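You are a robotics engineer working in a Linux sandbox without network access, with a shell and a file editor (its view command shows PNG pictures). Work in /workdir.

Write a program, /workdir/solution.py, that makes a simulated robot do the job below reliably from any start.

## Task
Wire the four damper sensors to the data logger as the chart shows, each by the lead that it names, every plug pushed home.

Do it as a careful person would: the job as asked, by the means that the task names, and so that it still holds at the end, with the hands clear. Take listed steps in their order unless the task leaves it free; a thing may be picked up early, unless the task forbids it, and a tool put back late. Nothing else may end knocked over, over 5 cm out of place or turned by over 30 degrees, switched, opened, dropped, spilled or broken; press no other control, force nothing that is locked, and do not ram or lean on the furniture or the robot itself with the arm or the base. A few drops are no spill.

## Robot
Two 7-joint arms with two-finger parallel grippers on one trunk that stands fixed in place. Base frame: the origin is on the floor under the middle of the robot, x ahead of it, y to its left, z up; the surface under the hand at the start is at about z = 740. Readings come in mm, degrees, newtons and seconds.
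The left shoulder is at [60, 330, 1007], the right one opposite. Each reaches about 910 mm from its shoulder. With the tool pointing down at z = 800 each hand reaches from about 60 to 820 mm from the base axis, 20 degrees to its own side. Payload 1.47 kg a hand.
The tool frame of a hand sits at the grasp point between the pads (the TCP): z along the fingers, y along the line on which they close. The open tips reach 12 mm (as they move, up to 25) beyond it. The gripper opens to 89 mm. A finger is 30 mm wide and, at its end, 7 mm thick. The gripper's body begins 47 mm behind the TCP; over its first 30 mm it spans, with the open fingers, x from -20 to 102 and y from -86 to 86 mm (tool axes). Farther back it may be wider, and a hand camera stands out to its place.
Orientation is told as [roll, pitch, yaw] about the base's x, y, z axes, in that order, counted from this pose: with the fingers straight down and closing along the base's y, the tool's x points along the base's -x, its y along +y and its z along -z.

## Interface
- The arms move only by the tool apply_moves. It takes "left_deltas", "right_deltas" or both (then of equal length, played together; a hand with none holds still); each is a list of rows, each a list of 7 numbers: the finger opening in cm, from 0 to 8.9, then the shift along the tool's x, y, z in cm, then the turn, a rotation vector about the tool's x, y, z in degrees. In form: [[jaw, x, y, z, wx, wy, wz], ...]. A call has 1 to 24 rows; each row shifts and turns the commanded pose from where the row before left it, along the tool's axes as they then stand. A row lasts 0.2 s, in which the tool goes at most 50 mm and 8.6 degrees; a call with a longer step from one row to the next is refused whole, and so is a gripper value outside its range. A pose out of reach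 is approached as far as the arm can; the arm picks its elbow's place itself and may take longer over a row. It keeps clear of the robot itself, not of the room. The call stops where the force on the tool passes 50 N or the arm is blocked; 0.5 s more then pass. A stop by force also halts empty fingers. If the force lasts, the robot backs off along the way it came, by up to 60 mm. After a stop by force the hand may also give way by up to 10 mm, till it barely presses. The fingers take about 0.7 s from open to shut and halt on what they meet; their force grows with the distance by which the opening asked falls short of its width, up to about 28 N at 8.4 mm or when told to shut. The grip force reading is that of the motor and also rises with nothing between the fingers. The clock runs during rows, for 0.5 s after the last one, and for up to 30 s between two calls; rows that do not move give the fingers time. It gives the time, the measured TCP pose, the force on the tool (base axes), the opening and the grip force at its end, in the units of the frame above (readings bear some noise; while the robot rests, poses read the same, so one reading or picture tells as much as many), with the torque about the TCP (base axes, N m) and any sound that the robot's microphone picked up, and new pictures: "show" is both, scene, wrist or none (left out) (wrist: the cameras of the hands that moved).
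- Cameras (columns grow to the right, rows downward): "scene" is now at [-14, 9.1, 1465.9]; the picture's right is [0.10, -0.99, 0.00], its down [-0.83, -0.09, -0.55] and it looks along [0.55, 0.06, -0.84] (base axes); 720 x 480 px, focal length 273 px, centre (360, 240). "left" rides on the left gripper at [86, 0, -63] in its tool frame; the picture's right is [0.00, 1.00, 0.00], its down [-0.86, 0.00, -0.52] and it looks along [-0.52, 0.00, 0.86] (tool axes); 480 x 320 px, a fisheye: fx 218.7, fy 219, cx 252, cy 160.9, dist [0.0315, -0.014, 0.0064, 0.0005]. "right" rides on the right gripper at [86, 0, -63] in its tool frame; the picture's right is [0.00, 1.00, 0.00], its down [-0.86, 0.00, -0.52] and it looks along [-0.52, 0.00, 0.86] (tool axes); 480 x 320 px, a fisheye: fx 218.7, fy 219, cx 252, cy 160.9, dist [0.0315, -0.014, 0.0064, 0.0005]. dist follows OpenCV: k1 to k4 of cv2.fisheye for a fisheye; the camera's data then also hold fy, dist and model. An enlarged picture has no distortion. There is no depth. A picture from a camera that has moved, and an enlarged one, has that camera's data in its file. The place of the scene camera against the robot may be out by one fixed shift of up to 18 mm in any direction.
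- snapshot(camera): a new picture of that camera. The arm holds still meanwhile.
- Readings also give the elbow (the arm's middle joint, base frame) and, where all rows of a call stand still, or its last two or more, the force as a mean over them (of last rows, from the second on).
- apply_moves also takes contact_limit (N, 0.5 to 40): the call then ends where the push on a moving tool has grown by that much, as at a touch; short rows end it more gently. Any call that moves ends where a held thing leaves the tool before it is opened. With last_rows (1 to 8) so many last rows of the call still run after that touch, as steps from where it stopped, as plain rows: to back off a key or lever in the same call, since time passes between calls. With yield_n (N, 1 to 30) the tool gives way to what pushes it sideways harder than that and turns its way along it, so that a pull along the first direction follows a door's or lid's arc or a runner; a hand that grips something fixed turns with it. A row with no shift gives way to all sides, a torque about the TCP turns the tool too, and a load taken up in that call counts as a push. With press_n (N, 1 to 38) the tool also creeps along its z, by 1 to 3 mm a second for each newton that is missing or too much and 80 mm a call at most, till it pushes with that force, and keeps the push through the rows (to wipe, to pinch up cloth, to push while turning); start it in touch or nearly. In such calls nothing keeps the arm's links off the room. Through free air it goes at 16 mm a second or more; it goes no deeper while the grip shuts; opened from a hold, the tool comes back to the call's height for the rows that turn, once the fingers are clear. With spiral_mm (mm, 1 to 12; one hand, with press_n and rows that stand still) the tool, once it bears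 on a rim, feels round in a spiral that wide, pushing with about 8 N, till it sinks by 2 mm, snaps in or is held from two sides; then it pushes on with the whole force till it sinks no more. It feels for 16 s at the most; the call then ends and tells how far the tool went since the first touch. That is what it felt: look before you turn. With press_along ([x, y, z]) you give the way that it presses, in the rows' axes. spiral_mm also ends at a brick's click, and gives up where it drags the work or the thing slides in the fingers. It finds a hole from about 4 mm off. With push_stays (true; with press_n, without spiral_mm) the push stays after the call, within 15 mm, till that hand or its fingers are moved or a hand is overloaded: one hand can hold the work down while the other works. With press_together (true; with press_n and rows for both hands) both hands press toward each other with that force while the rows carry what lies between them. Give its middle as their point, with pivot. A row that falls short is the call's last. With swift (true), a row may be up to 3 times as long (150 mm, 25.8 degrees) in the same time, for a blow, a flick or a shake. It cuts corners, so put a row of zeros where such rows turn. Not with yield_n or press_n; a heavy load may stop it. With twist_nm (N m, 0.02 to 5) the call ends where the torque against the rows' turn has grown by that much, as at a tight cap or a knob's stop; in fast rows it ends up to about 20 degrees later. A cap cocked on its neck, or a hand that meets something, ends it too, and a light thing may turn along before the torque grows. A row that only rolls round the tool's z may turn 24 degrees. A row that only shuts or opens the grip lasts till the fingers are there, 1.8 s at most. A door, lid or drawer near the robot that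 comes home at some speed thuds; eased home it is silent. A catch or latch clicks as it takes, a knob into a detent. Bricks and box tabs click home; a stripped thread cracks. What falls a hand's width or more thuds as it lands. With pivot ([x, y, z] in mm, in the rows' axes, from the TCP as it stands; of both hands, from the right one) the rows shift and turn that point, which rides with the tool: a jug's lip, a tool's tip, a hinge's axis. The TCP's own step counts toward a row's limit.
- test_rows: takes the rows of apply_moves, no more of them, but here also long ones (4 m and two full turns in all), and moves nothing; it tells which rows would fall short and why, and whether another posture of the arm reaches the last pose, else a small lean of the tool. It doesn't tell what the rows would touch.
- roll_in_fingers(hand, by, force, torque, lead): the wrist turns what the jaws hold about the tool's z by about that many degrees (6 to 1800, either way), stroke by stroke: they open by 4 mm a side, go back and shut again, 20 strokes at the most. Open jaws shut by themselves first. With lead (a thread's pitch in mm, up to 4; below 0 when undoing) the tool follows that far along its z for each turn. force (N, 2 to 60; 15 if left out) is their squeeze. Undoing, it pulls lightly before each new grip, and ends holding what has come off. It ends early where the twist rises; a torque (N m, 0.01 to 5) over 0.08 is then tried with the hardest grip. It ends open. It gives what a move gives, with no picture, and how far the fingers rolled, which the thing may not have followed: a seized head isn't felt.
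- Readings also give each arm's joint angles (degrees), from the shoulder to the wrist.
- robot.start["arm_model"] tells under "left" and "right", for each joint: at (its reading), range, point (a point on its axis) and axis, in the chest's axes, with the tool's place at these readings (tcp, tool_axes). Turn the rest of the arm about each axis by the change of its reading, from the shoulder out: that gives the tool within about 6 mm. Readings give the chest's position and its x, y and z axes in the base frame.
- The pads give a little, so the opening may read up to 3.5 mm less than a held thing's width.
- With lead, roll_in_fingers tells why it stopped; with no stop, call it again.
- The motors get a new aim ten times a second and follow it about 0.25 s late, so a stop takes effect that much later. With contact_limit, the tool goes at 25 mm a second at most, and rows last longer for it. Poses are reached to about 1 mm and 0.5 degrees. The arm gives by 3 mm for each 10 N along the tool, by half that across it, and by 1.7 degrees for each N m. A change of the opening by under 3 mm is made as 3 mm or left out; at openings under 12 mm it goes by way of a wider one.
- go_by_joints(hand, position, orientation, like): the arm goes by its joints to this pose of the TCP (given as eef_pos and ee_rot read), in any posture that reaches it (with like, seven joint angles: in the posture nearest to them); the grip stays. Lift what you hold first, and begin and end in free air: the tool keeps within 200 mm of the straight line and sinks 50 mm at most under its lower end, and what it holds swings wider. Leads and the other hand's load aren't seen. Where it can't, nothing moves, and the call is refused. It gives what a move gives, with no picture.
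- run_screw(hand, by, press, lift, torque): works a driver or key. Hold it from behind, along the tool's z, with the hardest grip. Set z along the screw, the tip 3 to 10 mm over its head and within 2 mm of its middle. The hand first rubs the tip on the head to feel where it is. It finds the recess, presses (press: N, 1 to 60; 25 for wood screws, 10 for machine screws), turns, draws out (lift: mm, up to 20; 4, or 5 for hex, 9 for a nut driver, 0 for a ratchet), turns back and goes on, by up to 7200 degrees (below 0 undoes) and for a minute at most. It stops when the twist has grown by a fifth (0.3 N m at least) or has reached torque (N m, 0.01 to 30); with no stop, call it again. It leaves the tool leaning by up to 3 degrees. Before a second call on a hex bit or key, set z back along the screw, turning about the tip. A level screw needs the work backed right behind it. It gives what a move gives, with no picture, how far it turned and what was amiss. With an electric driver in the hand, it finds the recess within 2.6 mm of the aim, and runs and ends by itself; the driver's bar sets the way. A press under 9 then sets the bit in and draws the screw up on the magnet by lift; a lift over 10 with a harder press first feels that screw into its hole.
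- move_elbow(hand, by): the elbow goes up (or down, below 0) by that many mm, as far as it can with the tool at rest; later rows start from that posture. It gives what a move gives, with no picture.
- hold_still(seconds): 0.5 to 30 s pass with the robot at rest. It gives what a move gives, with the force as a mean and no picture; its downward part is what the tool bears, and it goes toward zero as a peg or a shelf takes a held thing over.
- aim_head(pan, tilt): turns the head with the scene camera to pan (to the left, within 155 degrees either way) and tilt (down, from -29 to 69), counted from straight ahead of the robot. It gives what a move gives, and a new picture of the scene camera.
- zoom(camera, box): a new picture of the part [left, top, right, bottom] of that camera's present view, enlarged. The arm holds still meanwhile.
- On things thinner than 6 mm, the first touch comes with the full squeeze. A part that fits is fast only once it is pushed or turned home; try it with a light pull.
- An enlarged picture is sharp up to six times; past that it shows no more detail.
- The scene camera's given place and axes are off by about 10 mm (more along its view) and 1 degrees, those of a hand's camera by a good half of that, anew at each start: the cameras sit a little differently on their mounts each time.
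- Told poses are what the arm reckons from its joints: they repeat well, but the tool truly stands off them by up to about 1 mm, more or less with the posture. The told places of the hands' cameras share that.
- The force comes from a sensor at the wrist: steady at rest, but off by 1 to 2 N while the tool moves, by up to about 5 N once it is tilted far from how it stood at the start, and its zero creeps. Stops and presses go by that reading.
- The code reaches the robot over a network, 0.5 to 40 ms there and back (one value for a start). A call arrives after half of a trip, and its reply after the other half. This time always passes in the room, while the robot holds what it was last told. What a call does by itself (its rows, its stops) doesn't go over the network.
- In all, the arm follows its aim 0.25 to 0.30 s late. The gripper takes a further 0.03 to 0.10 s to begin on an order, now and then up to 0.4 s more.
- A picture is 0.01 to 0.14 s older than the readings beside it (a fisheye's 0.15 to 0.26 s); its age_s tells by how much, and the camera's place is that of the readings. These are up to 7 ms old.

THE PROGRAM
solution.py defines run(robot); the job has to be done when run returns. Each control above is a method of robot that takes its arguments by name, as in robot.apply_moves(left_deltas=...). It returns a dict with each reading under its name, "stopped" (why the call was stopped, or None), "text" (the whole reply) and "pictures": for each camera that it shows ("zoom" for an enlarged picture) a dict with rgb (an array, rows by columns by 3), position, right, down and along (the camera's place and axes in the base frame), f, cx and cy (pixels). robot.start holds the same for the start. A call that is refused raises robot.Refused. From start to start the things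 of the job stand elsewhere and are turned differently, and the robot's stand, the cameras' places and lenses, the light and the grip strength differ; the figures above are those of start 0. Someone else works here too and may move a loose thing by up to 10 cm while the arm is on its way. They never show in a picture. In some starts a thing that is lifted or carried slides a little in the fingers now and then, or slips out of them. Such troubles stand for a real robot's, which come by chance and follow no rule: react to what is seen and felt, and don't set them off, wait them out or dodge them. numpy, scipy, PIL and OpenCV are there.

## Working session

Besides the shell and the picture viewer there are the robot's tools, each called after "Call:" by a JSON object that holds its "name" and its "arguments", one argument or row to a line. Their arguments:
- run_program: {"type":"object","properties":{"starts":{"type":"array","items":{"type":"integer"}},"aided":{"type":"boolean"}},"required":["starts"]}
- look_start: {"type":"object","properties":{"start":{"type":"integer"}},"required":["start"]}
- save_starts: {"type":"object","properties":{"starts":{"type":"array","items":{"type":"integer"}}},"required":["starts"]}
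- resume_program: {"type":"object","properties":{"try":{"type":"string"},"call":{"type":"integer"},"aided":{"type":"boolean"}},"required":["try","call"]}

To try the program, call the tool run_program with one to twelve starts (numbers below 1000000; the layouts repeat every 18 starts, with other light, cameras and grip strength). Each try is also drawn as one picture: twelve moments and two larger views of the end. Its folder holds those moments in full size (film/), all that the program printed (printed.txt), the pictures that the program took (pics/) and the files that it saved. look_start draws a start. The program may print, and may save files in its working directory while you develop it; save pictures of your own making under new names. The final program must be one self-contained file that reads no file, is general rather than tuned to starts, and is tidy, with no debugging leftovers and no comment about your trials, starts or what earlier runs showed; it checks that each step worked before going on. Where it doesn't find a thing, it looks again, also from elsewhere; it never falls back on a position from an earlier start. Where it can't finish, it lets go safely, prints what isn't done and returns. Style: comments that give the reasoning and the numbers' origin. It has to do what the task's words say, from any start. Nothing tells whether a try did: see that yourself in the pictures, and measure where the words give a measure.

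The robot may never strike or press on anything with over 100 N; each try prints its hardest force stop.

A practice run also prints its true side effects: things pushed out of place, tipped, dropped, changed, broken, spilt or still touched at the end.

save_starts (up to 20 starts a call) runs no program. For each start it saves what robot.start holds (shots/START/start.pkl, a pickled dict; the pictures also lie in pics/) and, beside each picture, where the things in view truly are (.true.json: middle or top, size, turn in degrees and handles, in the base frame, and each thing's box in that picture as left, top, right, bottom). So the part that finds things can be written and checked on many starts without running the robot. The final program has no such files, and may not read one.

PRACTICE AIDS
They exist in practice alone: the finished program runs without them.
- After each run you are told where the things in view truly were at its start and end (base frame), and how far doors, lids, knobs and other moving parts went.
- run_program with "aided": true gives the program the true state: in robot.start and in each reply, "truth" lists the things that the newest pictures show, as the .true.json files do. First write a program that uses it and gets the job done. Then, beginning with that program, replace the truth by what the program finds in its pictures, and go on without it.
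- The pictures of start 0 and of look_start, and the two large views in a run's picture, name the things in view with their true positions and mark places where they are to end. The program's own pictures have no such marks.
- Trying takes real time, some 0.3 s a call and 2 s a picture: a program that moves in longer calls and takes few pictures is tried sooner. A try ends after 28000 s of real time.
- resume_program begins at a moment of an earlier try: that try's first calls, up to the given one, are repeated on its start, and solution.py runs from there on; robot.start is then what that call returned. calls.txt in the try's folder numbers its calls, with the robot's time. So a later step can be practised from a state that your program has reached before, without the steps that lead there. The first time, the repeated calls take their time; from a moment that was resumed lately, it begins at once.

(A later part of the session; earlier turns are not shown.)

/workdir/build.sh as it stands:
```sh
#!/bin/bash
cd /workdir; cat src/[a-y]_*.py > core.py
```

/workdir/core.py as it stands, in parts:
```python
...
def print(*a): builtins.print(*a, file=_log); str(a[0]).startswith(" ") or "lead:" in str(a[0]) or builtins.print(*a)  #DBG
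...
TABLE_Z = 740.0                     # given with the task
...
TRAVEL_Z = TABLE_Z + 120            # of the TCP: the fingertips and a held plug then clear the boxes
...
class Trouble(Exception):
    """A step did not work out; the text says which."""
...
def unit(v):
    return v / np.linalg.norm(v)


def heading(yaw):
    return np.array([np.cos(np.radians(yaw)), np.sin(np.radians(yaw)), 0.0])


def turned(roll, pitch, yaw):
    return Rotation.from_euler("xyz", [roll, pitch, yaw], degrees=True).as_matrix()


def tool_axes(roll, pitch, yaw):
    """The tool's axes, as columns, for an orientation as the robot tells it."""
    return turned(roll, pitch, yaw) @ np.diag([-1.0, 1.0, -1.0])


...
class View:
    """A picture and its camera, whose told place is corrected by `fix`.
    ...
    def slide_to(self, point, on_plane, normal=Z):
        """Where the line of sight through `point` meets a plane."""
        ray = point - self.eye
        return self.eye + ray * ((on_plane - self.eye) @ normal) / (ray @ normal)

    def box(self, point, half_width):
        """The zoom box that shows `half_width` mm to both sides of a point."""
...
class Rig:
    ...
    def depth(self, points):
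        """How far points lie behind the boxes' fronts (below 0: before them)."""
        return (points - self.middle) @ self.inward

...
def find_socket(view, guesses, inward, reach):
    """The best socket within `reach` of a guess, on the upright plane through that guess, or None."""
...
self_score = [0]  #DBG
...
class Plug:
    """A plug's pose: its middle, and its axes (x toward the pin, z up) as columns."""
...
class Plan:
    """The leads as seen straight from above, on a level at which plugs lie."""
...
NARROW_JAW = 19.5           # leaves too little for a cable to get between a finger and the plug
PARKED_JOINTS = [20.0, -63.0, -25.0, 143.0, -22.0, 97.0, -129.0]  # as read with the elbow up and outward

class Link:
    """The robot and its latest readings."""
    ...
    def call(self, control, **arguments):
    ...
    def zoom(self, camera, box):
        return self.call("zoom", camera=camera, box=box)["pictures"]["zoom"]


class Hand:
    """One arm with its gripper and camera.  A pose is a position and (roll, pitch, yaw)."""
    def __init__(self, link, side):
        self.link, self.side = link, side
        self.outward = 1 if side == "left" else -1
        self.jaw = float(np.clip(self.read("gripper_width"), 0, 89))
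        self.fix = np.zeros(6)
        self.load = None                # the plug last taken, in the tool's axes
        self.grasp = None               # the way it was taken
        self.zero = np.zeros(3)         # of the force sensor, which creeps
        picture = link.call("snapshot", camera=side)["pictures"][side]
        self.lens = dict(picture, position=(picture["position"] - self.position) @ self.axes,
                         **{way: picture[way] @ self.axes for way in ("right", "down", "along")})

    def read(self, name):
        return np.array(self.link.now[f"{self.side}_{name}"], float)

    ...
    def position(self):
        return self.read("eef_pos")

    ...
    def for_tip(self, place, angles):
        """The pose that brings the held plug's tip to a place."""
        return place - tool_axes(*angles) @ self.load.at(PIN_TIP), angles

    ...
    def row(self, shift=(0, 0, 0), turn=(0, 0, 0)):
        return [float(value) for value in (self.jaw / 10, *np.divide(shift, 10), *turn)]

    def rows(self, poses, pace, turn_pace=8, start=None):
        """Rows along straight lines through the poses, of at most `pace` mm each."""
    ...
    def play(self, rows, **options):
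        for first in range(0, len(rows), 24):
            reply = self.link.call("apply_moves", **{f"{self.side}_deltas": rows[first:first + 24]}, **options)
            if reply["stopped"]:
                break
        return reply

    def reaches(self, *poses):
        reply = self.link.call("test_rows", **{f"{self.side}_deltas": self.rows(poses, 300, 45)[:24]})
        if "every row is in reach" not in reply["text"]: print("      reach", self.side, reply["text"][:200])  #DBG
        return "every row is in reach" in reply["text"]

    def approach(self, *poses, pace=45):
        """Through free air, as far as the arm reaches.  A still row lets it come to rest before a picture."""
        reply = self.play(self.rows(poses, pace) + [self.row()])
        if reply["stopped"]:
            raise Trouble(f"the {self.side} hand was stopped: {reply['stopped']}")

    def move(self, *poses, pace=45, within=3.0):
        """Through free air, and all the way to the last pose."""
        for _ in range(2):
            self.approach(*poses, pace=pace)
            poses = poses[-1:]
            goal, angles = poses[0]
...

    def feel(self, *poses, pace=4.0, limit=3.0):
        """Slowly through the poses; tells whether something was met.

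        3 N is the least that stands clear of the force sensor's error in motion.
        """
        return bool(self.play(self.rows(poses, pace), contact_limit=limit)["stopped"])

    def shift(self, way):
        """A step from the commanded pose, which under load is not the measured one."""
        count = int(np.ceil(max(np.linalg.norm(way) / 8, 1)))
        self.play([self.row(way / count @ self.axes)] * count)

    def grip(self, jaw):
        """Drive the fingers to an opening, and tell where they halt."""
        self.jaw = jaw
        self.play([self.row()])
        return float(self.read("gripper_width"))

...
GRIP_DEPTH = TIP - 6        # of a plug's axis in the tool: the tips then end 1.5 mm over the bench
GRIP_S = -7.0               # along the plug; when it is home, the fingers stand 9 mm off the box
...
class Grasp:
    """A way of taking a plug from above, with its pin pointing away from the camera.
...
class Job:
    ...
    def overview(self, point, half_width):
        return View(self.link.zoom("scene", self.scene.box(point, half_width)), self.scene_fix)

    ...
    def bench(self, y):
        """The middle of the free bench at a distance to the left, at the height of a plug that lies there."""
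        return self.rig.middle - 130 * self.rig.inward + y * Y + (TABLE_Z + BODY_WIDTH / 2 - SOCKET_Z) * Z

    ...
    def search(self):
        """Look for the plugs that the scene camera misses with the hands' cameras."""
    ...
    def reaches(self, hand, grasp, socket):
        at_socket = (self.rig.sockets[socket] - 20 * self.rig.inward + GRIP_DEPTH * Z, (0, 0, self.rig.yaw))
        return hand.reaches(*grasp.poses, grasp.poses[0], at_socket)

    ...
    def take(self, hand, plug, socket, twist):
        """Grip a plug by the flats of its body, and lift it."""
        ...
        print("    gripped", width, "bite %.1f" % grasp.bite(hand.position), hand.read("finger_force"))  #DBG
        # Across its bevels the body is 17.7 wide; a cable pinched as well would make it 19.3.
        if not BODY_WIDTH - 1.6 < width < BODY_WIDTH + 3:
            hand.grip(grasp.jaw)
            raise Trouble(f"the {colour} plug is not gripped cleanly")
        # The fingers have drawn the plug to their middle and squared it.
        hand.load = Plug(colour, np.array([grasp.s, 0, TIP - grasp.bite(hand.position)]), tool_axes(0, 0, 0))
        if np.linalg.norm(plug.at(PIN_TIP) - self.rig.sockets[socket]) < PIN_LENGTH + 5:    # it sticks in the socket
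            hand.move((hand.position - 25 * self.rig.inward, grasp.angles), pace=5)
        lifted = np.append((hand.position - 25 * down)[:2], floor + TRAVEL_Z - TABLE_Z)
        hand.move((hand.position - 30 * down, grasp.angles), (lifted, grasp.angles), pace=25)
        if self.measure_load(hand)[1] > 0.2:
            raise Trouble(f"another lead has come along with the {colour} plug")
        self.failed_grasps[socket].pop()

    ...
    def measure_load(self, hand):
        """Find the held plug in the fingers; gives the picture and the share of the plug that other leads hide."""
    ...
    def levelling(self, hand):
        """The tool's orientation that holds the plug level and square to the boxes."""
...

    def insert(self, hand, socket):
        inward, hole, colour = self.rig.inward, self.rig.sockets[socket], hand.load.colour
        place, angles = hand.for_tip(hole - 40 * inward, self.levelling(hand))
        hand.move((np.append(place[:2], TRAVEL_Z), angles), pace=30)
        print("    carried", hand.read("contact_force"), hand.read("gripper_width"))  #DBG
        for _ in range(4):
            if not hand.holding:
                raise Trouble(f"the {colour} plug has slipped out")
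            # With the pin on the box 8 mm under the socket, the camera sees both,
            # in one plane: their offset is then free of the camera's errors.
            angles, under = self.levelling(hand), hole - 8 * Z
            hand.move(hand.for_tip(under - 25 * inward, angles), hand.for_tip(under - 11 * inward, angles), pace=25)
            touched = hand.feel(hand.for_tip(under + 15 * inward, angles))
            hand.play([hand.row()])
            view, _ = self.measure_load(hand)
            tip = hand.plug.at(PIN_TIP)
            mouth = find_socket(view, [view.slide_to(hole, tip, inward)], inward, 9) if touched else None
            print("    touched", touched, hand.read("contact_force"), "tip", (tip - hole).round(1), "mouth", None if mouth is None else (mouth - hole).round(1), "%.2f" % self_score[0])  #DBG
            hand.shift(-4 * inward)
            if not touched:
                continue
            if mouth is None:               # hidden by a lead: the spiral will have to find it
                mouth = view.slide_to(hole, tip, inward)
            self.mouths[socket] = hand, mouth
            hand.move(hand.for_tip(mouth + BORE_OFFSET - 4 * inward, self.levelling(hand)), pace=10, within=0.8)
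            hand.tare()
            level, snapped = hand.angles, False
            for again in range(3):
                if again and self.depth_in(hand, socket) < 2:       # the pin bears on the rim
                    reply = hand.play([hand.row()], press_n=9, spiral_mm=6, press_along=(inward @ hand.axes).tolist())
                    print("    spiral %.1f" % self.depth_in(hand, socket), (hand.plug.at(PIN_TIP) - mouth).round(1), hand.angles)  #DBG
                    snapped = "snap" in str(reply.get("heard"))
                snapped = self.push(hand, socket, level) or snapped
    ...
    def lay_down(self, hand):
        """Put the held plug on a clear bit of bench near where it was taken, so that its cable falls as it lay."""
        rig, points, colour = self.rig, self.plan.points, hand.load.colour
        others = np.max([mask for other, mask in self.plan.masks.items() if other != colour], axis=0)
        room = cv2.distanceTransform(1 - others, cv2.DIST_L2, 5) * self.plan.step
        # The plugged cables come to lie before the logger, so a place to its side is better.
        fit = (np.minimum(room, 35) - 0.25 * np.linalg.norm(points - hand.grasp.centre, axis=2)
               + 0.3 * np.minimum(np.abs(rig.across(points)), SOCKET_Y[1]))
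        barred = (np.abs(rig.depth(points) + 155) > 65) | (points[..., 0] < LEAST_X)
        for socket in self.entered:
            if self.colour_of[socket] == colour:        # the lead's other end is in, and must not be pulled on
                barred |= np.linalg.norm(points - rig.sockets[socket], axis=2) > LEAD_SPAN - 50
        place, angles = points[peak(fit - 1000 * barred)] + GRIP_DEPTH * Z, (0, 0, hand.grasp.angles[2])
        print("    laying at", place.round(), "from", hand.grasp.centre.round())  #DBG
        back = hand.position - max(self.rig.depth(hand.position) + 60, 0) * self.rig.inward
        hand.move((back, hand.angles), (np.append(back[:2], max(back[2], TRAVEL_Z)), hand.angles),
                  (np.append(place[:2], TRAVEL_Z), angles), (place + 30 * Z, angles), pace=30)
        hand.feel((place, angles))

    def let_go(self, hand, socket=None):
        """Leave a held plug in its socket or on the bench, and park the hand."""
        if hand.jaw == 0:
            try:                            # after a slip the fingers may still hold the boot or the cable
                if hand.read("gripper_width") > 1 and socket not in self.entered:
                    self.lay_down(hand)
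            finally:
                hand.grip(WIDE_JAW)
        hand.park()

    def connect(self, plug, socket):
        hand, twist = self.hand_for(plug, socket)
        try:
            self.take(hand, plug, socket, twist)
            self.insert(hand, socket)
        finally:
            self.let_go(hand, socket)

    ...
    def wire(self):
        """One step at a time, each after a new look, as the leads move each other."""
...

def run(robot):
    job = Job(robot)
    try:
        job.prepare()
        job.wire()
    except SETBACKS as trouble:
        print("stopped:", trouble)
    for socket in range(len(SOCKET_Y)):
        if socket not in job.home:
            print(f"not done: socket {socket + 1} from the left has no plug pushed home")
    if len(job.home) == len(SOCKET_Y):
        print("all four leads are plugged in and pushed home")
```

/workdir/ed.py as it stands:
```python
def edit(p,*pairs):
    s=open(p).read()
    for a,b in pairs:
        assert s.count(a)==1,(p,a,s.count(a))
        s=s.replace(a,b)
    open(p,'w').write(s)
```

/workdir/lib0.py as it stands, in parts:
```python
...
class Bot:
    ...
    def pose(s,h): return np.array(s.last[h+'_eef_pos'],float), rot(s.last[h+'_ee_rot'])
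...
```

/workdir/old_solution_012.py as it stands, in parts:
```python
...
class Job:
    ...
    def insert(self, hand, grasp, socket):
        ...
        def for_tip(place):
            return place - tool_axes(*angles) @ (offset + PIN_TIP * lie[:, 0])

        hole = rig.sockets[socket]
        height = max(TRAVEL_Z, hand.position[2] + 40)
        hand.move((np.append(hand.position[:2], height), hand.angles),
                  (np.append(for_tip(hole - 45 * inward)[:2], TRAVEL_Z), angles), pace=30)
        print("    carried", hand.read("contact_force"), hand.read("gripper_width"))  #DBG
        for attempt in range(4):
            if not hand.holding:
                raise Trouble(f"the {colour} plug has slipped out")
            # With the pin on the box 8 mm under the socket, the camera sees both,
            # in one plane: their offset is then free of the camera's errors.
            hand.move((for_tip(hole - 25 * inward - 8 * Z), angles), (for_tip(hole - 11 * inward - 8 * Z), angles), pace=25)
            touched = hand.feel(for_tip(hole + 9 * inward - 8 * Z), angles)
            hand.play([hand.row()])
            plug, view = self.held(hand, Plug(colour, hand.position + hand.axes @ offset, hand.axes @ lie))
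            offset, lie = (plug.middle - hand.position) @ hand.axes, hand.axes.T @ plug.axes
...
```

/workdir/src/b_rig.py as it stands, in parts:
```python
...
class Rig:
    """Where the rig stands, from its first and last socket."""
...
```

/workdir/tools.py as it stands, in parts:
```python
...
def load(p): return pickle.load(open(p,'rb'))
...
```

View /workdir/v/snag2.png

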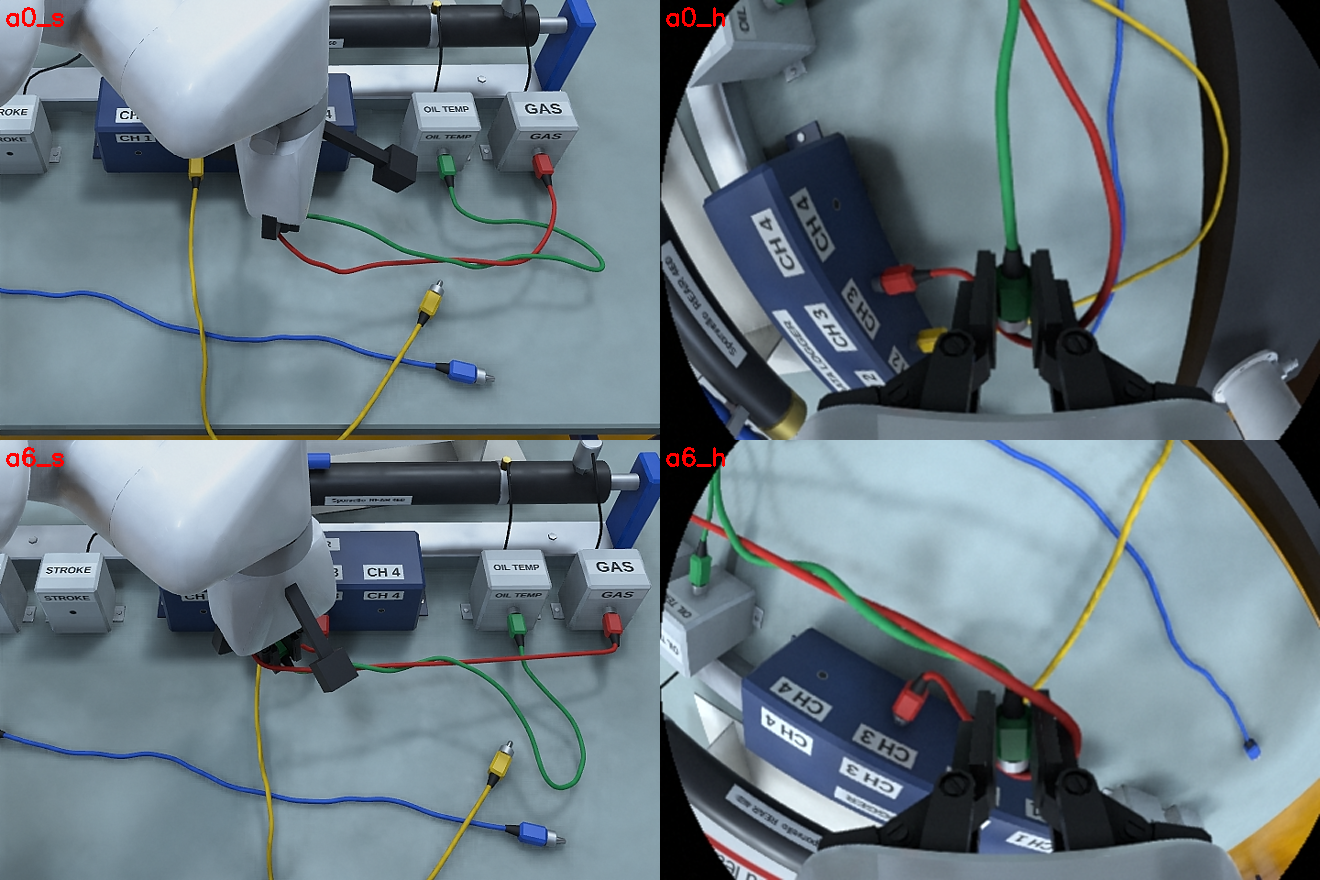

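```bash
cd /workdir; cat > /tmp/h.py <<'EOF'

def run(robot):
    link = Link(robot)
    hand = Hand(link, "left")
    hand.jaw = 0.0
    print("pose", hand.position, hand.angles, hand.read("contact_force"), hand.read("gripper_width"))
    def shot(name):
        pic = link.call("snapshot", camera="scene")["pictures"]["scene"]
        v = View(pic)
        z = link.zoom("scene", v.box(hand.position * [1, 1, 0] + [0, -60, 790], 330))
        cv2.imwrite(name + "_s.png", z["rgb"][..., ::-1])
        cv2.imwrite(name + "_h.png", link.call("snapshot", camera="left")["pictures"]["left"]["rgb"][..., ::-1])
    shot("a0")
    start = hand.position, hand.angles
    goal = (np.array([400.0, 330, TRAVEL_Z]), (0, 0, 0))
    r = hand.play(hand.rows([goal], 25) + [hand.row()], contact_limit=10)
    print("carry", link.now["time_s"], hand.position, hand.angles, hand.read("contact_force"), r["stopped"])
    shot("a1")
    if r["stopped"]:
        r = hand.play(hand.rows([(hand.position + 50 * unit(start[0] - hand.position), hand.angles)], 25), contact_limit=4)
        print("back", link.now["time_s"], hand.position, hand.angles, hand.read("contact_force"), r["stopped"])
EOF
python3 - <<'EOF'
s=open('/workdir/core.py').read()
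s=s[:s.index('\ndef run(robot):')]
open('/workdir/solution.py','w').write(s+open('/tmp/h.py').read())
EOF
```

```text
(no output)
```

Call:
{"name": "resume_program", "arguments": {
  "try": "026_start20011",
  "call": 250,
  "aided": true
}}

```text
start 20011: the program ran to its end; ended at 303 s after 9 calls; force stops 1, the hardest at 72 N; side effects: dl yellow lead a is still touched; dl red lead is still touched; picture: runs/028_start20011/film.png
truly, at the start (base frame, mm): yellow lead middle [374.0, -135.0, 743.0]; yellow plug middle [371.0, 135.0, 747.0], turned -99.0 degrees; yellow plug middle [378.0, -404.0, 747.0], turned -82.0 degrees; blue lead middle [296.0, 47.0, 743.0]; blue plug middle [347.0, 312.0, 747.0], turned -97.0 degrees; blue plug middle [245.0, -218.0, 747.0], turned -107.0 degrees; green lead middle [395.0, -54.0, 744.0]; green plug middle [418.0, 213.0, 748.0], turned -102.0 degrees; green plug middle [393.0, -323.0, 747.0], turned -84.0 degrees; red lead middle [402.0, 123.0, 743.0]; red plug middle [380.0, 392.0, 747.0], turned -69.0 degrees; red plug middle [422.0, -146.0, 747.0], turned -84.0 degrees; wiring chart middle [730.0, -88.0, 923.0], turned -81.0 degrees
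truly, at the end (base frame, mm): yellow lead middle [267.0, 41.0, 779.0]; yellow plug middle [349.0, -39.0, 836.0], turned 75.0 degrees; yellow plug middle [443.0, 31.0, 785.0], turned 160.0 degrees; blue lead middle [304.0, 54.0, 751.0]; blue plug middle [443.0, 230.0, 785.0], turned -78.0 degrees; blue plug middle [253.0, -200.0, 747.0], turned 101.0 degrees; green lead middle [323.0, -205.0, 759.0]; green plug middle [285.0, -114.0, 757.0], turned -3.0 degrees; green plug middle [443.0, -230.0, 785.0], turned 138.0 degrees; red lead middle [359.0, -136.0, 793.0]; red plug middle [442.0, -30.0, 786.0], turned 170.0 degrees; red plug middle [442.0, -328.0, 785.0], turned -75.0 degrees; wiring chart middle [730.0, -88.0, 923.0], turned -81.0 degrees
pose [ 322.2 -171.4  859.6] [  0.2   0.2 -24.4] [-0.1  0.5 -1.2] 15.1
carry 300.0 [352.9  10.3 858.9] [ -0.4  -0.4 -15.6] [ 3.  -3.6 -3.8] stopped in row 9 (left hand): the force on the tool changed by as much as was asked; the commanded pose now lies on the row's line, as far along as the tool got
back 302.7 [342.1 -37.1 859.2] [ -0.1   0.2 -15.1] [-0.5  0.3 -1. ] None
```

```bash
cd /workdir; python3 - <<'EOF'
import cv2,numpy as np
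R='runs/028_start20011/'
def L(n,w=660,h=440):
    i=cv2.resize(cv2.imread(R+n+'.png'),(w,h),interpolation=cv2.INTER_CUBIC); cv2.putText(i,n,(5,25),0,0.8,(0,0,255),2); return i
cv2.imwrite('v/snag3.png',np.vstack([np.hstack([L(a+'_s'),L(a+'_h')]) for a in ('a0','a1')]))
EOF
```

```text
(no output)
```

View /workdir/v/snag3.png

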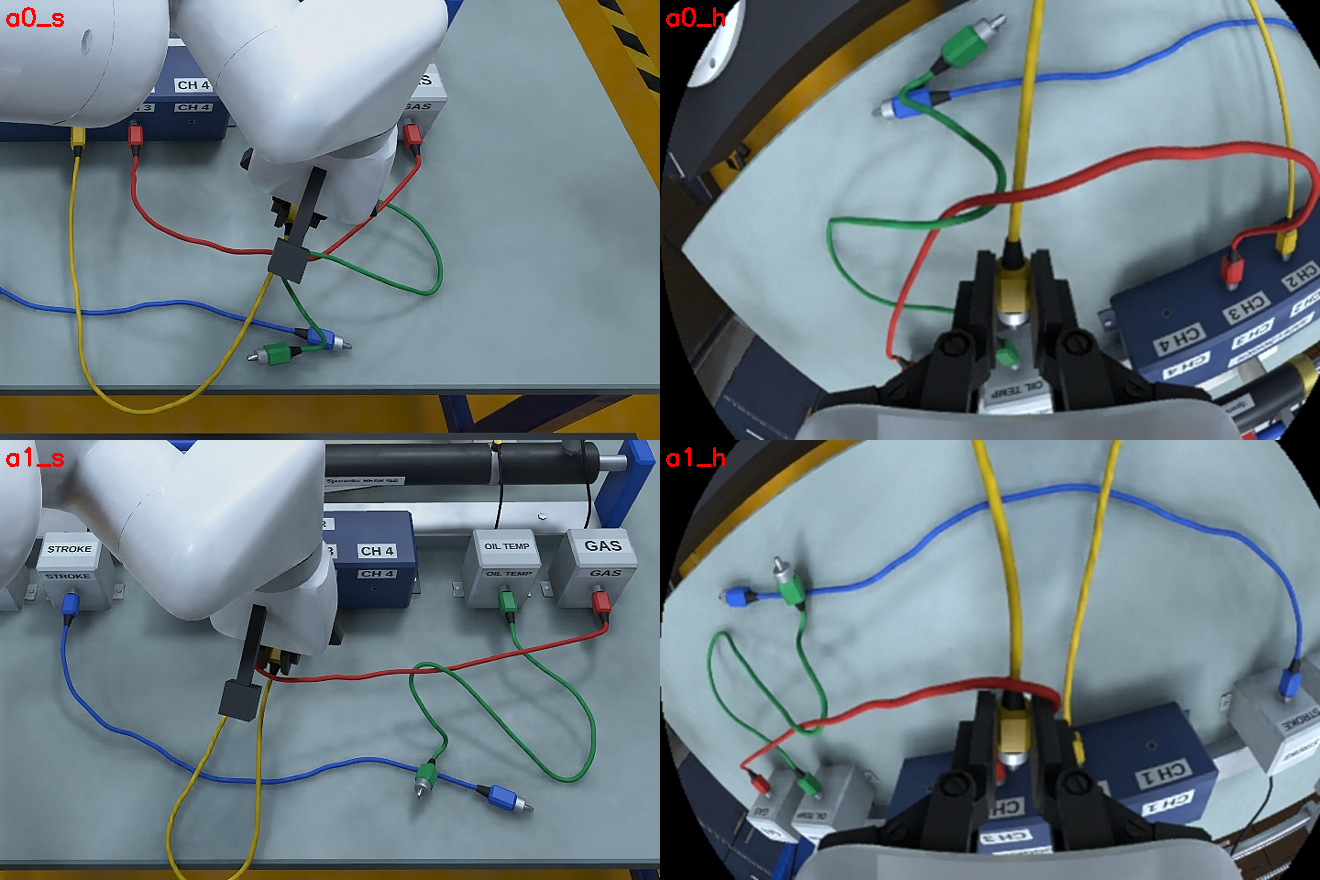

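```bash
cd /workdir; cp -r src src_026; grep -n "pace" src/*.py | grep -v DBG | cut -c1-170; cat > /tmp/e3.py <<'EOF'
import sys; sys.path.insert(0,'/workdir')
from ed import edit
edit('src/d_hand.py',
("""PARKED_JOINTS =""","""MOST_PULL = 10.0            # on a carried lead: twice the force sensor's worst error, far over a lead's weight
PARKED_JOINTS ="""),
("""        self.load = None                # the plug last taken, in the tool's axes
""","""        self.load = None                # the plug in the fingers, in the tool's axes
"""),
('''    def approach(self, *poses, pace=45):
        """Through free air, as far as the arm reaches.  A still row lets it come to rest before a picture."""
        reply = self.play(self.rows(poses, pace) + [self.row()])
        if reply["stopped"]:
            raise Trouble(f"the {self.side} hand was stopped: {reply['stopped']}")

    def move(self, *poses, pace=45, within=3.0):
        """Through free air, and all the way to the last pose."""
        for _ in range(2):
            self.approach(*poses, pace=pace)
''','''    def approach(self, *poses):
        """Through free air, as far as the arm reaches.  A still row lets it come to rest before a picture.

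        A held plug may have another lead in tow, whose pull grows by 1 or 2 N a mm once it
        is taut.  So with a plug the hand feels its way, and gives a taut lead 20 mm of slack.
        """
        start = self.position
        pace, guard = (25, {"contact_limit": MOST_PULL}) if self.load else (45, {})
        reply = self.play(self.rows(poses, pace) + [self.row()], **guard)
        if reply["stopped"]:
            print("      halted at", self.position, self.read("contact_force"), self.read("gripper_width"), reply["stopped"][:90])  #DBG
            if self.load:
                back = start - self.position
                self.shift(back * 20 / max(np.linalg.norm(back), 20))
            raise Trouble(f"the {self.side} hand was stopped: {reply['stopped']}")

    def move(self, *poses, within=3.0):
        """Through free air, and all the way to the last pose."""
        for _ in range(2):
            self.approach(*poses)
'''),
("""        self.jaw = jaw
        self.play([self.row()])
""","""        self.jaw, self.load = jaw, None
        self.play([self.row()])
"""),
('''    def feel(self, *poses, pace=4.0, limit=3.0):''','''    def feel(self, *poses, limit=3.0):'''),
('''self.play(self.rows(poses, pace), contact_limit=limit)''','''self.play(self.rows(poses, 4), contact_limit=limit)'''),
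)
edit('src/f_job.py',
("""            hand.move((hand.position - 25 * self.rig.inward, grasp.angles), pace=5)
""","""            hand.feel((hand.position - 25 * self.rig.inward, grasp.angles), limit=40)       # the most that it takes
"""),
("""(lifted, grasp.angles), pace=25)""","""(lifted, grasp.angles))"""),
("""    def insert(self, hand, socket):
        inward, hole, colour = self.rig.inward, self.rig.sockets[socket], hand.load.colour
        place, angles = hand.for_tip(hole - 40 * inward, self.levelling(hand))
        hand.move((np.append(place[:2], TRAVEL_Z), angles), pace=30)
        print("    carried", hand.read("contact_force"), hand.read("gripper_width"))  #DBG
""",'''    def carry(self, hand, socket):
        """Bring the held plug to 40 mm before its socket, still over the other leads."""
        place, angles = hand.for_tip(self.rig.sockets[socket] - 40 * self.rig.inward, self.levelling(hand))
        start, goal = (hand.position, hand.angles), (np.append(place[:2], TRAVEL_Z), angles)
        try:
            hand.move(goal)
        except Trouble:
            if not hand.holding:
                raise
            # Another lead that lies across the plug or its cable rides along, and catches on the fingers.
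            # Held at both ends, it can follow only 150 mm upward, so from higher up it slides off.
            print(f"the {hand.load.colour} lead is caught; lifting it higher")
            hand.approach(start, *((place + 150 * Z, angles) for place, angles in (start, goal)))
            hand.move(goal)
            self.measure_load(hand)
        print("    carried", hand.read("contact_force"), hand.read("gripper_width"))  #DBG

    def insert(self, hand, socket):
        inward, hole, colour = self.rig.inward, self.rig.sockets[socket], hand.load.colour
'''),
("""hand.for_tip(under - 11 * inward, angles), pace=25)""","""hand.for_tip(under - 11 * inward, angles))"""),
("""self.levelling(hand)), pace=10, within=0.8)""","""self.levelling(hand)), within=0.8)"""),
("""        hand.move((back, hand.angles), (np.append(back[:2], max(back[2], TRAVEL_Z)), hand.angles),
                  (np.append(place[:2], TRAVEL_Z), angles), (place + 30 * Z, angles), pace=30)
        hand.feel((place, angles))
""","""        try:
            hand.move((back, hand.angles), (np.append(back[:2], max(back[2], TRAVEL_Z)), hand.angles),
                      (np.append(place[:2], TRAVEL_Z), angles), (place + 30 * Z, angles))
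        except Trouble:                     # the lead is caught, so it is put down where it is
            place, angles = np.append(hand.position[:2], place[2]), hand.angles
        hand.feel((place, angles))
"""),
("""                if hand.read("gripper_width") > 1 and socket not in self.entered:""",
 """                if hand.load and hand.read("gripper_width") > 1 and socket not in self.entered:"""),
("""            self.take(hand, plug, socket, twist)
""","""            self.take(hand, plug, socket, twist)
            self.carry(hand, socket)
"""),
)
EOF
python3 /tmp/e3.py && ./build.sh && python3 names.py core.py; grep -n "pace" core.py | cut -c1-150; grep -n "\.load\b" core.py | cut -c1-170
```

```text
src/a_head.py:213:                     for a in np.linspace(0, 2 * np.pi, 16, endpoint=False)])
src/c_plug.py:7:    angles = np.radians(np.linspace(-half_angle, half_angle, count))
src/c_plug.py:25:              *(np.linspace((s, -4.5, z), (s, 4.5, z), 7) for s, z in ((-15, 5), (-12.5, 7.5), (6.5, 7.5))),
src/c_plug.py:26:              *(np.linspace(first, last, count) * [1, side, 1] for side in (-1, 1) for first, last, count in (
src/d_hand.py:108:    def rows(self, poses, pace, turn_pace=8, start=None):
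src/d_hand.py:109:        """Rows along straight lines through the poses, of at most `pace` mm each."""
src/d_hand.py:113:            count = int(np.ceil(max(np.linalg.norm(way) / pace, np.linalg.norm(turn) / turn_pace, 1)))
src/d_hand.py:133:    def approach(self, *poses, pace=45):
src/d_hand.py:135:        reply = self.play(self.rows(poses, pace) + [self.row()])
src/d_hand.py:139:    def move(self, *poses, pace=45, within=3.0):
src/d_hand.py:142:            self.approach(*poses, pace=pace)
src/d_hand.py:153:    def feel(self, *poses, pace=4.0, limit=3.0):
src/d_hand.py:158:        return bool(self.play(self.rows(poses, pace), contact_limit=limit)["stopped"])
src/f_job.py:148:        turn = np.linspace(0, np.pi / 2, 20)[:, None]
src/f_job.py:298:            hand.move((hand.position - 25 * self.rig.inward, grasp.angles), pace=5)
src/f_job.py:300:        hand.move((hand.position - 30 * down, grasp.angles), (lifted, grasp.angles), pace=25)
src/f_job.py:333:        hand.move((np.append(place[:2], TRAVEL_Z), angles), pace=30)
src/f_job.py:341:            hand.move(hand.for_tip(under - 25 * inward, angles), hand.for_tip(under - 11 * inward, angles), pace=25)
src/f_job.py:354:            hand.move(hand.for_tip(mouth + BORE_OFFSET - 4 * inward, self.levelling(hand)), pace=10, within=0.8)
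src/f_job.py:481:                  (np.append(place[:2], TRAVEL_Z), angles), (place + 30 * Z, angles), pace=30)
undefined set()
unknown attrs {'setter', 'LOOKS'}
unused ['run']
213:                     for a in np.linspace(0, 2 * np.pi, 16, endpoint=False)])
407:    angles = np.radians(np.linspace(-half_angle, half_angle, count))
425:              *(np.linspace((s, -4.5, z), (s, 4.5, z), 7) for s, z in ((-15, 5), (-12.5, 7.5), (6.5, 7.5))),
426:              *(np.linspace(first, last, count) * [1, side, 1] for side in (-1, 1) for first, last, count in (
743:    def rows(self, poses, pace, turn_pace=8, start=None):
744:        """Rows along straight lines through the poses, of at most `pace` mm each."""
748:            count = int(np.ceil(max(np.linalg.norm(way) / pace, np.linalg.norm(turn) / turn_pace, 1)))
775:        pace, guard = (25, {"contact_limit": MOST_PULL}) if self.load else (45, {})
776:        reply = self.play(self.rows(poses, pace) + [self.row()], **guard)
1122:        turn = np.linspace(0, np.pi / 2, 20)[:, None]
679:        self.load = None                # the plug in the fingers, in the tool's axes
720:        return Plug(self.load.colour, self.position + self.axes @ self.load.middle, self.axes @ self.load.axes)
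724:        self.load = Plug(plug.colour, (plug.middle - self.position) @ self.axes, self.axes.T @ plug.axes)
728:        return place - tool_axes(*angles) @ self.load.at(PIN_TIP), angles
775:        pace, guard = (25, {"contact_limit": MOST_PULL}) if self.load else (45, {})
779:            if self.load:
812:        self.jaw, self.load = jaw, None
1270:        hand.load = Plug(colour, np.array([grasp.s, 0, TIP - grasp.bite(hand.position)]), tool_axes(0, 0, 0))
1290:        self.note("held %.2f cov %.2f %s (%.1f)" % (match, covered, hand.load.middle.round(1), plug.pitch), hand.plug)  #DBG
1295:        pitch = -Plug(None, None, tool_axes(0, 0, 0) @ hand.load.axes).pitch
1298:        gap = PIN_TIP - PIN_LENGTH - hand.load.middle[0] - FINGER_HALF_WIDTH
1301:            raise Trouble(f"the {hand.load.colour} plug has shifted too far in the fingers")
1315:            print(f"the {hand.load.colour} lead is caught; lifting it higher")
1322:        inward, hole, colour = self.rig.inward, self.rig.sockets[socket], hand.load.colour
1407:            self.home[socket] = self.rig.seated(hand.load.colour, socket)
1455:        rig, points, colour = self.rig, self.plan.points, hand.load.colour
1479:                if hand.load and hand.read("gripper_width") > 1 and socket not in self.entered:
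```

```bash
cd /workdir; python3 - <<'EOF'
import glob,re,numpy as np
v=[];c=[]
for f in glob.glob('runs/02[2-4]_*/log.txt')+glob.glob('runs/019_*/log.txt')+glob.glob('runs/019_*/printed.txt'):
    t=open(f).read()
    for m in re.finditer(r'touched (\w+) \[(.*?)\] tip \[(.*?)\]',t):
        v.append([m[1]=='True']+[float(x) for x in m[2].split()]+[float(x) for x in m[3].split()])
    for m in re.finditer(r'carried \[(.*?)\]',t): c.append(np.linalg.norm([float(x) for x in m[1].split()]))
v=np.array(v);print(len(v),v[:,0].mean());print('tip x',np.percentile(v[:,4],[0,1,5,50,95,99,100]));print(np.sort(v[:,4])[:8]); print('fx',np.percentile(v[:,1],[0,1,5,50,95,99,100])); print('carried',np.percentile(c,[50,95,99,100]))
EOF
cat > /tmp/h.py <<'EOF'

def run(robot):
    job = Job(robot)
    job.hands[0].fix, job.hands[1].fix = FIXES
    job.rig = Rig(np.array([460., 330, 785]) + OFF, np.array([460., -330, 785]) + OFF)
EOF
grep -n "fix\|rig \[" runs/022_start67/log.txt | head
```

```text
188 1.0
tip x [-1.6   -1.139 -0.4    1.6    3.1    3.839  5.   ]
[-1.6 -1.4 -1.1 -0.9 -0.8 -0.8 -0.6 -0.6]
fx [-1.2 -1.2 -1.  -0.4  0.2  0.4  0.5]
carried [0.45825757 0.98484611 1.3785568  1.95448203]
5:    left fix [  4.78   2.09 -12.33  -0.18  -0.09   0.15]
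8:    right fix [-2.77 -2.57  5.4   0.36  0.03 -0.33]
11:    rig [459.6   1.1 785. ] 0.13 659.5 scene fix [ 0.8 16.7  7.8  0.  -0.5  0.3]
```

```bash
cd /workdir; cat > /tmp/e4.py <<'EOF'
import sys; sys.path.insert(0,'/workdir')
from ed import edit
edit('src/f_job.py',
("""        for _ in range(4):
            if not hand.holding:""","""        for attempt in range(4):
            if not hand.holding:"""),
("""            touched = hand.feel(hand.for_tip(under + 15 * inward, angles))
""","""            touched = hand.feel(hand.for_tip(under + 15 * inward, angles), limit=3 + 2 * attempt)
"""),
("""            mouth = find_socket(view, [view.slide_to(hole, tip, inward)], inward, 9) if touched else None
            print("    touched", touched, hand.read("contact_force"), "tip", (tip - hole).round(1), "mouth", None if mouth is None else (mouth - hole).round(1), "%.2f" % self_score[0])  #DBG
            hand.shift(-4 * inward)
            if not touched:
                continue
""","""            print("    touched", touched, hand.read("contact_force"), "tip", (tip - hole).round(1))  #DBG
            hand.shift(-4 * inward)
            # The box's place is known to 3 mm.  A halt well before it is a lead's pull, and calls for a firmer touch.
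            if not touched or self.rig.depth(tip) < -5:
                continue
            mouth = find_socket(view, [view.slide_to(hole, tip, inward)], inward, 9)
            print("    mouth", None if mouth is None else (mouth - hole).round(1), "%.2f" % self_score[0])  #DBG
"""))
EOF
python3 /tmp/e4.py && ./build.sh && python3 names.py core.py && cp core.py solution.py
```

```text
undefined set()
unknown attrs {'LOOKS', 'setter'}
unused ['run']
```

Call:
{"name": "run_program", "arguments": {
  "starts": [20011,85,88],
  "aided": true
}}

```text
start 20011: the program ran to its end; ended at 442 s after 317 calls; force stops 0; side effects: none; picture: runs/029_start20011/film.png
truly, at the start (base frame, mm): yellow lead middle [374.0, -135.0, 743.0]; yellow plug middle [371.0, 135.0, 747.0], turned -99.0 degrees; yellow plug middle [378.0, -404.0, 747.0], turned -82.0 degrees; blue lead middle [296.0, 47.0, 743.0]; blue plug middle [347.0, 312.0, 747.0], turned -97.0 degrees; blue plug middle [245.0, -218.0, 747.0], turned -107.0 degrees; green lead middle [395.0, -54.0, 744.0]; green plug middle [418.0, 213.0, 748.0], turned -102.0 degrees; green plug middle [393.0, -323.0, 747.0], turned -84.0 degrees; red lead middle [402.0, 123.0, 743.0]; red plug middle [380.0, 392.0, 747.0], turned -69.0 degrees; red plug middle [422.0, -146.0, 747.0], turned -84.0 degrees; wiring chart middle [730.0, -88.0, 923.0], turned -81.0 degrees
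truly, at the end (base frame, mm): yellow lead middle [328.0, 161.0, 764.0]; yellow plug middle [443.0, 330.0, 785.0], turned 109.0 degrees; yellow plug middle [443.0, 31.0, 785.0], turned -170.0 degrees; blue lead middle [327.0, 83.0, 763.0]; blue plug middle [443.0, 230.0, 785.0], turned -19.0 degrees; blue plug middle [443.0, -93.0, 785.0], turned -159.0 degrees; green lead middle [328.0, -81.0, 760.0]; green plug middle [443.0, 93.0, 785.0], turned 121.0 degrees; green plug middle [443.0, -230.0, 785.0], turned 159.0 degrees; red lead middle [329.0, -158.0, 764.0]; red plug middle [443.0, -31.0, 785.0], turned 15.0 degrees; red plug middle [443.0, -330.0, 785.0], turned 90.0 degrees
all four leads are plugged in and pushed home

start 85: the program ran to its end; ended at 441 s after 318 calls; force stops 0; side effects: none; picture: runs/029_start85/film.png
truly, at the start (base frame, mm): yellow lead middle [374.0, -135.0, 743.0]; yellow plug middle [371.0, 135.0, 747.0], turned -99.0 degrees; yellow plug middle [377.0, -404.0, 747.0], turned -82.0 degrees; blue lead middle [296.0, 47.0, 743.0]; blue plug middle [347.0, 312.0, 747.0], turned -97.0 degrees; blue plug middle [245.0, -218.0, 747.0], turned -107.0 degrees; green lead middle [395.0, -54.0, 744.0]; green plug middle [418.0, 213.0, 748.0], turned -102.0 degrees; green plug middle [393.0, -323.0, 747.0], turned -84.0 degrees; red lead middle [402.0, 122.0, 743.0]; red plug middle [380.0, 391.0, 747.0], turned -69.0 degrees; red plug middle [422.0, -147.0, 747.0], turned -84.0 degrees; wiring chart middle [730.0, -88.0, 923.0], turned -81.0 degrees
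truly, at the end (base frame, mm): yellow lead middle [327.0, 153.0, 764.0]; yellow plug middle [443.0, 330.0, 785.0], turned -89.0 degrees; yellow plug middle [443.0, 31.0, 785.0], turned -165.0 degrees; blue lead middle [327.0, 81.0, 764.0]; blue plug middle [443.0, 230.0, 785.0], turned 17.0 degrees; blue plug middle [443.0, -93.0, 785.0], turned 140.0 degrees; green lead middle [328.0, -81.0, 760.0]; green plug middle [443.0, 93.0, 785.0], turned 162.0 degrees; green plug middle [443.0, -230.0, 785.0], turned -173.0 degrees; red lead middle [330.0, -156.0, 763.0]; red plug middle [443.0, -31.0, 785.0], turned 6.0 degrees; red plug middle [443.0, -330.0, 785.0], turned 89.0 degrees
all four leads are plugged in and pushed home

start 88: the program ran to its end; ended at 446 s after 323 calls; force stops 0; side effects: none; picture: runs/029_start88/film.png
truly, at the start (base frame, mm): yellow lead middle [394.0, -223.0, 744.0]; yellow plug middle [334.0, 40.0, 748.0], turned -74.0 degrees; yellow plug middle [435.0, -489.0, 747.0], turned -18.0 degrees; blue lead middle [366.0, -92.0, 743.0]; blue plug middle [358.0, 178.0, 747.0], turned -39.0 degrees; blue plug middle [367.0, -362.0, 747.0], turned -120.0 degrees; green lead middle [394.0, 0.0, 743.0]; green plug middle [359.0, 267.0, 747.0], turned -89.0 degrees; green plug middle [428.0, -267.0, 747.0], turned -72.0 degrees; red lead middle [281.0, -158.0, 743.0]; red plug middle [293.0, 111.0, 747.0], turned -89.0 degrees; red plug middle [269.0, -428.0, 747.0], turned -93.0 degrees; wiring chart middle [750.0, -112.0, 923.0], turned -91.0 degrees
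truly, at the end (base frame, mm): yellow lead middle [325.0, 64.0, 759.0]; yellow plug middle [443.0, 230.0, 785.0], turned -90.0 degrees; yellow plug middle [443.0, -69.0, 785.0], turned -159.0 degrees; blue lead middle [326.0, -44.0, 762.0]; blue plug middle [443.0, 130.0, 785.0], turned -90.0 degrees; blue plug middle [443.0, -193.0, 785.0], turned -156.0 degrees; green lead middle [328.0, -165.0, 758.0]; green plug middle [443.0, -7.0, 785.0], turned 33.0 degrees; green plug middle [443.0, -330.0, 785.0], turned 118.0 degrees; red lead middle [320.0, -277.0, 762.0]; red plug middle [443.0, -131.0, 785.0], turned -10.0 degrees; red plug middle [443.0, -430.0, 785.0], turned -109.0 degrees
all four leads are plugged in and pushed home
```

```bash
cd /workdir; grep -c "halted\|caught" runs/029_*/log.txt; grep "fix" runs/029_start20011/log.txt; cat > harness2.py <<'EOF'
"""harness2.py logdir colour socket side 'entered' 'grasp centre' yaw : resume with a plug in hand"""
import re,sys
d=sys.argv[1]; t=open(d+'/log.txt').read()
num=lambda s:[float(v) for v in s.split()]
L=num(re.search(r'left fix \[(.*?)\]',t)[1]); R=num(re.search(r'right fix \[(.*?)\]',t)[1])
m=re.search(r'rig \[(.*?)\] (\S+) \S+ scene fix \[(.*?)\]',t)
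colour,socket,side,entered=sys.argv[2:6]
src=open('core.py').read()
src+=f'''

def run(robot):
    job = Job(robot)
    job.hands[0].fix, job.hands[1].fix = np.array({L}), np.array({R})
    mid, left = np.array({num(m[1])}), heading({m[2]} + 90)
    job.rig = Rig(mid + 330 * left, mid - 330 * left)
    job.scene_fix = np.array({num(m[3])})
    job.scene = View(job.link.call("snapshot", camera="scene")["pictures"]["scene"], job.scene_fix)
    job.colour_of = {{0: "yellow", 3: "yellow", 1: "blue", 5: "blue", 6: "green", 2: "green", 7: "red", 4: "red"}}
    job.entered = set({entered}); job.home = dict.fromkeys({entered})
    job.mouths = {{k: (job.hands[k > 3], job.rig.sockets[k] + 1.5 * X - 0.8 * Z) for k in job.entered}}
    job.plan = Plan([job.overview(job.bench(y), 320) for y in (270, -270)], job.bench(0), 600, 290, 1.0)
    hand, socket = job.hands[{side}], {socket}
    hand.jaw = 0.0
    hand.load = Plug("{colour}", np.array([GRIP_S, 0, GRIP_DEPTH]), tool_axes(0, 0, 0))
    hand.grasp = Grasp(Plug("{colour}", np.append(hand.position[:2], 747.5), turned(0, 0, hand.angles[2])), TABLE_Z)
    job.measure_load(hand)
    try:
        try:
            job.carry(hand, socket)
            job.insert(hand, socket)
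        finally:
            job.let_go(hand, socket)
    except Trouble as trouble:
        print("trying again:", trouble)
        job.failures[socket] += 1
    job.wire()
    print("home", sorted(job.home))
'''
open('solution.py','w').write(src)
EOF
python3 harness2.py runs/029_start20011 yellow 0 0 "[1,3,4,6,7]"
```

```text
runs/029_start20011/log.txt:0
runs/029_start85/log.txt:0
runs/029_start88/log.txt:0
    left fix [  1.21  -3.35 -11.05  -0.17  -0.12   0.32]
    right fix [ 1.    2.65  0.69 -0.25  0.02  0.21]
    rig [459.4   1.2 785. ] 0.14 659.4 scene fix [ 15.8  12.4 -12.1   0.   -0.6  -0.2]
```

Call:
{"name": "resume_program", "arguments": {
  "try": "026_start20011",
  "call": 250,
  "aided": true
}}

```text
start 20011: the program ran to its end; ended at 455 s after 95 calls; force stops 0; side effects: none; picture: runs/030_start20011/film.png
truly, at the start (base frame, mm): yellow lead middle [374.0, -135.0, 743.0]; yellow plug middle [371.0, 135.0, 747.0], turned -99.0 degrees; yellow plug middle [378.0, -404.0, 747.0], turned -82.0 degrees; blue lead middle [296.0, 47.0, 743.0]; blue plug middle [347.0, 312.0, 747.0], turned -97.0 degrees; blue plug middle [245.0, -218.0, 747.0], turned -107.0 degrees; green lead middle [395.0, -54.0, 744.0]; green plug middle [418.0, 213.0, 748.0], turned -102.0 degrees; green plug middle [393.0, -323.0, 747.0], turned -84.0 degrees; red lead middle [402.0, 123.0, 743.0]; red plug middle [380.0, 392.0, 747.0], turned -69.0 degrees; red plug middle [422.0, -146.0, 747.0], turned -84.0 degrees; wiring chart middle [730.0, -88.0, 923.0], turned -81.0 degrees
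truly, at the end (base frame, mm): yellow lead middle [378.0, 141.0, 781.0]; yellow plug middle [442.0, 330.0, 785.0], turned 91.0 degrees; yellow plug middle [443.0, 31.0, 785.0], turned 130.0 degrees; blue lead middle [326.0, 67.0, 759.0]; blue plug middle [443.0, 230.0, 785.0], turned -41.0 degrees; blue plug middle [443.0, -93.0, 785.0], turned 23.0 degrees; green lead middle [355.0, -87.0, 761.0]; green plug middle [442.0, 93.0, 784.0], turned -90.0 degrees; green plug middle [443.0, -230.0, 785.0], turned 169.0 degrees; red lead middle [359.0, -128.0, 781.0]; red plug middle [442.0, -31.0, 784.0], turned 10.0 degrees; red plug middle [442.0, -329.0, 784.0], turned -73.0 degrees
the yellow lead is caught; lifting it higher
home [0, 1, 2, 3, 4, 5, 6, 7]
```

```bash
cd /workdir; grep -v "push \|seen\|  in [0-9]" runs/030_start20011/log.txt | head -14 | cut -c1-190; python3 harness2.py runs/029_start20011 green 2 0 "[3,4,6,7]"
```

```text
      held 0.98 cov 0.00 [-6.1 -0.2 24.1] (-3.6) yellow [ 327.7 -174.2  835.6] d 132 yaw -24 pitch -1.6 err [-0.3 -0.2 -0.4] tilt 91
      halted at [347.7   7.1 858.4] [ 4.1 -3.9 -4.4] 15.1 stopped in row 8 (left hand): the force on the tool changed by as much as was asked; the c
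the yellow lead is caught; lifting it higher
      held 1.06 cov 0.00 [-7.3 -0.2 24.2] (-4.0) yellow [392.6 330.8 835.6] d 66 yaw 0 pitch -2.5 err [ 0.6 -0.2 -0.4] tilt 91
    carried [-0.3  1.  -0.9] 14.7
      held 0.88 cov 0.00 [-7.4 -0.  24.6] (-1.8) yellow [434.  331.5 776.7] d 25 yaw 0 pitch 0.1 err [ 1.   0.5 -0.3] tilt 89
    touched True [-0.4  0.5 -1.2] tip [ 2.4  0.4 -8.4]
    mouth [ 2.4 -0.5 -1. ] 0.99
      held 0.95 cov 0.00 [-7.2 -0.2 24.5] (-2.2) yellow [443.2 330.2 784.8] d 15 yaw 1 pitch 0.1 err [ 0.2  0.2 -0.2] tilt 89
    judged 9.2 snap True [-4.5  0.7  1.1]
      loose green [297.5 -80.9 747.4] d 162 yaw 52 pitch -0.9 err [-0.5  3.1 -0.6] tilt 90
      loose blue [ 256.7 -198.2  747.8] d 203 yaw -99 pitch -0.9 err [-1.3  2.8  0.8] tilt 90
  t 362.9 entered [0, 1, 3, 4, 6, 7] home [0, 1, 3, 4, 6, 7]
      costs [('g', 2, 37), ('b', 5, 186)]
```

Call:
{"name": "resume_program", "arguments": {
  "try": "026_start20011",
  "call": 198,
  "aided": true
}}

```text
start 20011: the program crashed; ended at 373 s after 100 calls; force stops 0; side effects: none; picture: runs/031_start20011/film.png
truly, at the start (base frame, mm): yellow lead middle [374.0, -135.0, 743.0]; yellow plug middle [371.0, 135.0, 747.0], turned -99.0 degrees; yellow plug middle [378.0, -404.0, 747.0], turned -82.0 degrees; blue lead middle [296.0, 47.0, 743.0]; blue plug middle [347.0, 312.0, 747.0], turned -97.0 degrees; blue plug middle [245.0, -218.0, 747.0], turned -107.0 degrees; green lead middle [395.0, -54.0, 744.0]; green plug middle [418.0, 213.0, 748.0], turned -102.0 degrees; green plug middle [393.0, -323.0, 747.0], turned -84.0 degrees; red lead middle [402.0, 123.0, 743.0]; red plug middle [380.0, 392.0, 747.0], turned -69.0 degrees; red plug middle [422.0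, -146.0, 747.0], turned -84.0 degrees; wiring chart middle [730.0, -88.0, 923.0], turned -81.0 degrees
truly, at the end (base frame, mm): yellow lead middle [254.0, -36.0, 751.0]; yellow plug middle [296.0, -215.0, 748.0], turned 43.0 degrees; yellow plug middle [443.0, 31.0, 785.0], turned 163.0 degrees; blue lead middle [295.0, 52.0, 751.0]; blue plug middle [443.0, 230.0, 785.0], turned -70.0 degrees; blue plug middle [249.0, -207.0, 747.0], turned 112.0 degrees; green lead middle [330.0, -91.0, 765.0]; green plug middle [443.0, 93.0, 785.0], turned 103.0 degrees; green plug middle [442.0, -229.0, 785.0], turned -59.0 degrees; red lead middle [351.0, -134.0, 773.0]; red plug middle [442.0, -31.0, 785.0], turned 35.0 degrees; red plug middle [442.0, -329.0, 785.0], turned -77.0 degrees; wiring chart middle [730.0, -88.0, 923.0], turned -81.0 degrees
the green lead is caught; lifting it higher
the yellow lead is caught; lifting it higher
trying again: the left hand does not rise
trying again: the left hand does not rise
trying again: the left hand does not rise
trying again: the left hand does not rise
trying again: the left hand does not rise
trying again: the left hand does not rise
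trying again: the left hand does not rise
trying again: the left hand does not rise
trying again: the left hand does not rise
trying again: the left hand does not rise
trying again: the left hand does not rise
Traceback (most recent call last):
  File "solution.py", line 1514, in wire
    hand.park()
    ~~~~~~~~~^^
  File "solution.py", line 829, in park
    raise Trouble(f"the {self.side} hand does not rise")
<run_path>.Trouble: the left hand does not rise

During handling of the above exception, another exception occurred:

Traceback (most recent call last):
  File "solution.py", line 1573, in run
    job.wire()
    ~~~~~~~~^^
  File "solution.py", line 1531, in wire
    raise Trouble("the bench could not be looked over")
<run_path>.Trouble: the bench could not be looked over
```

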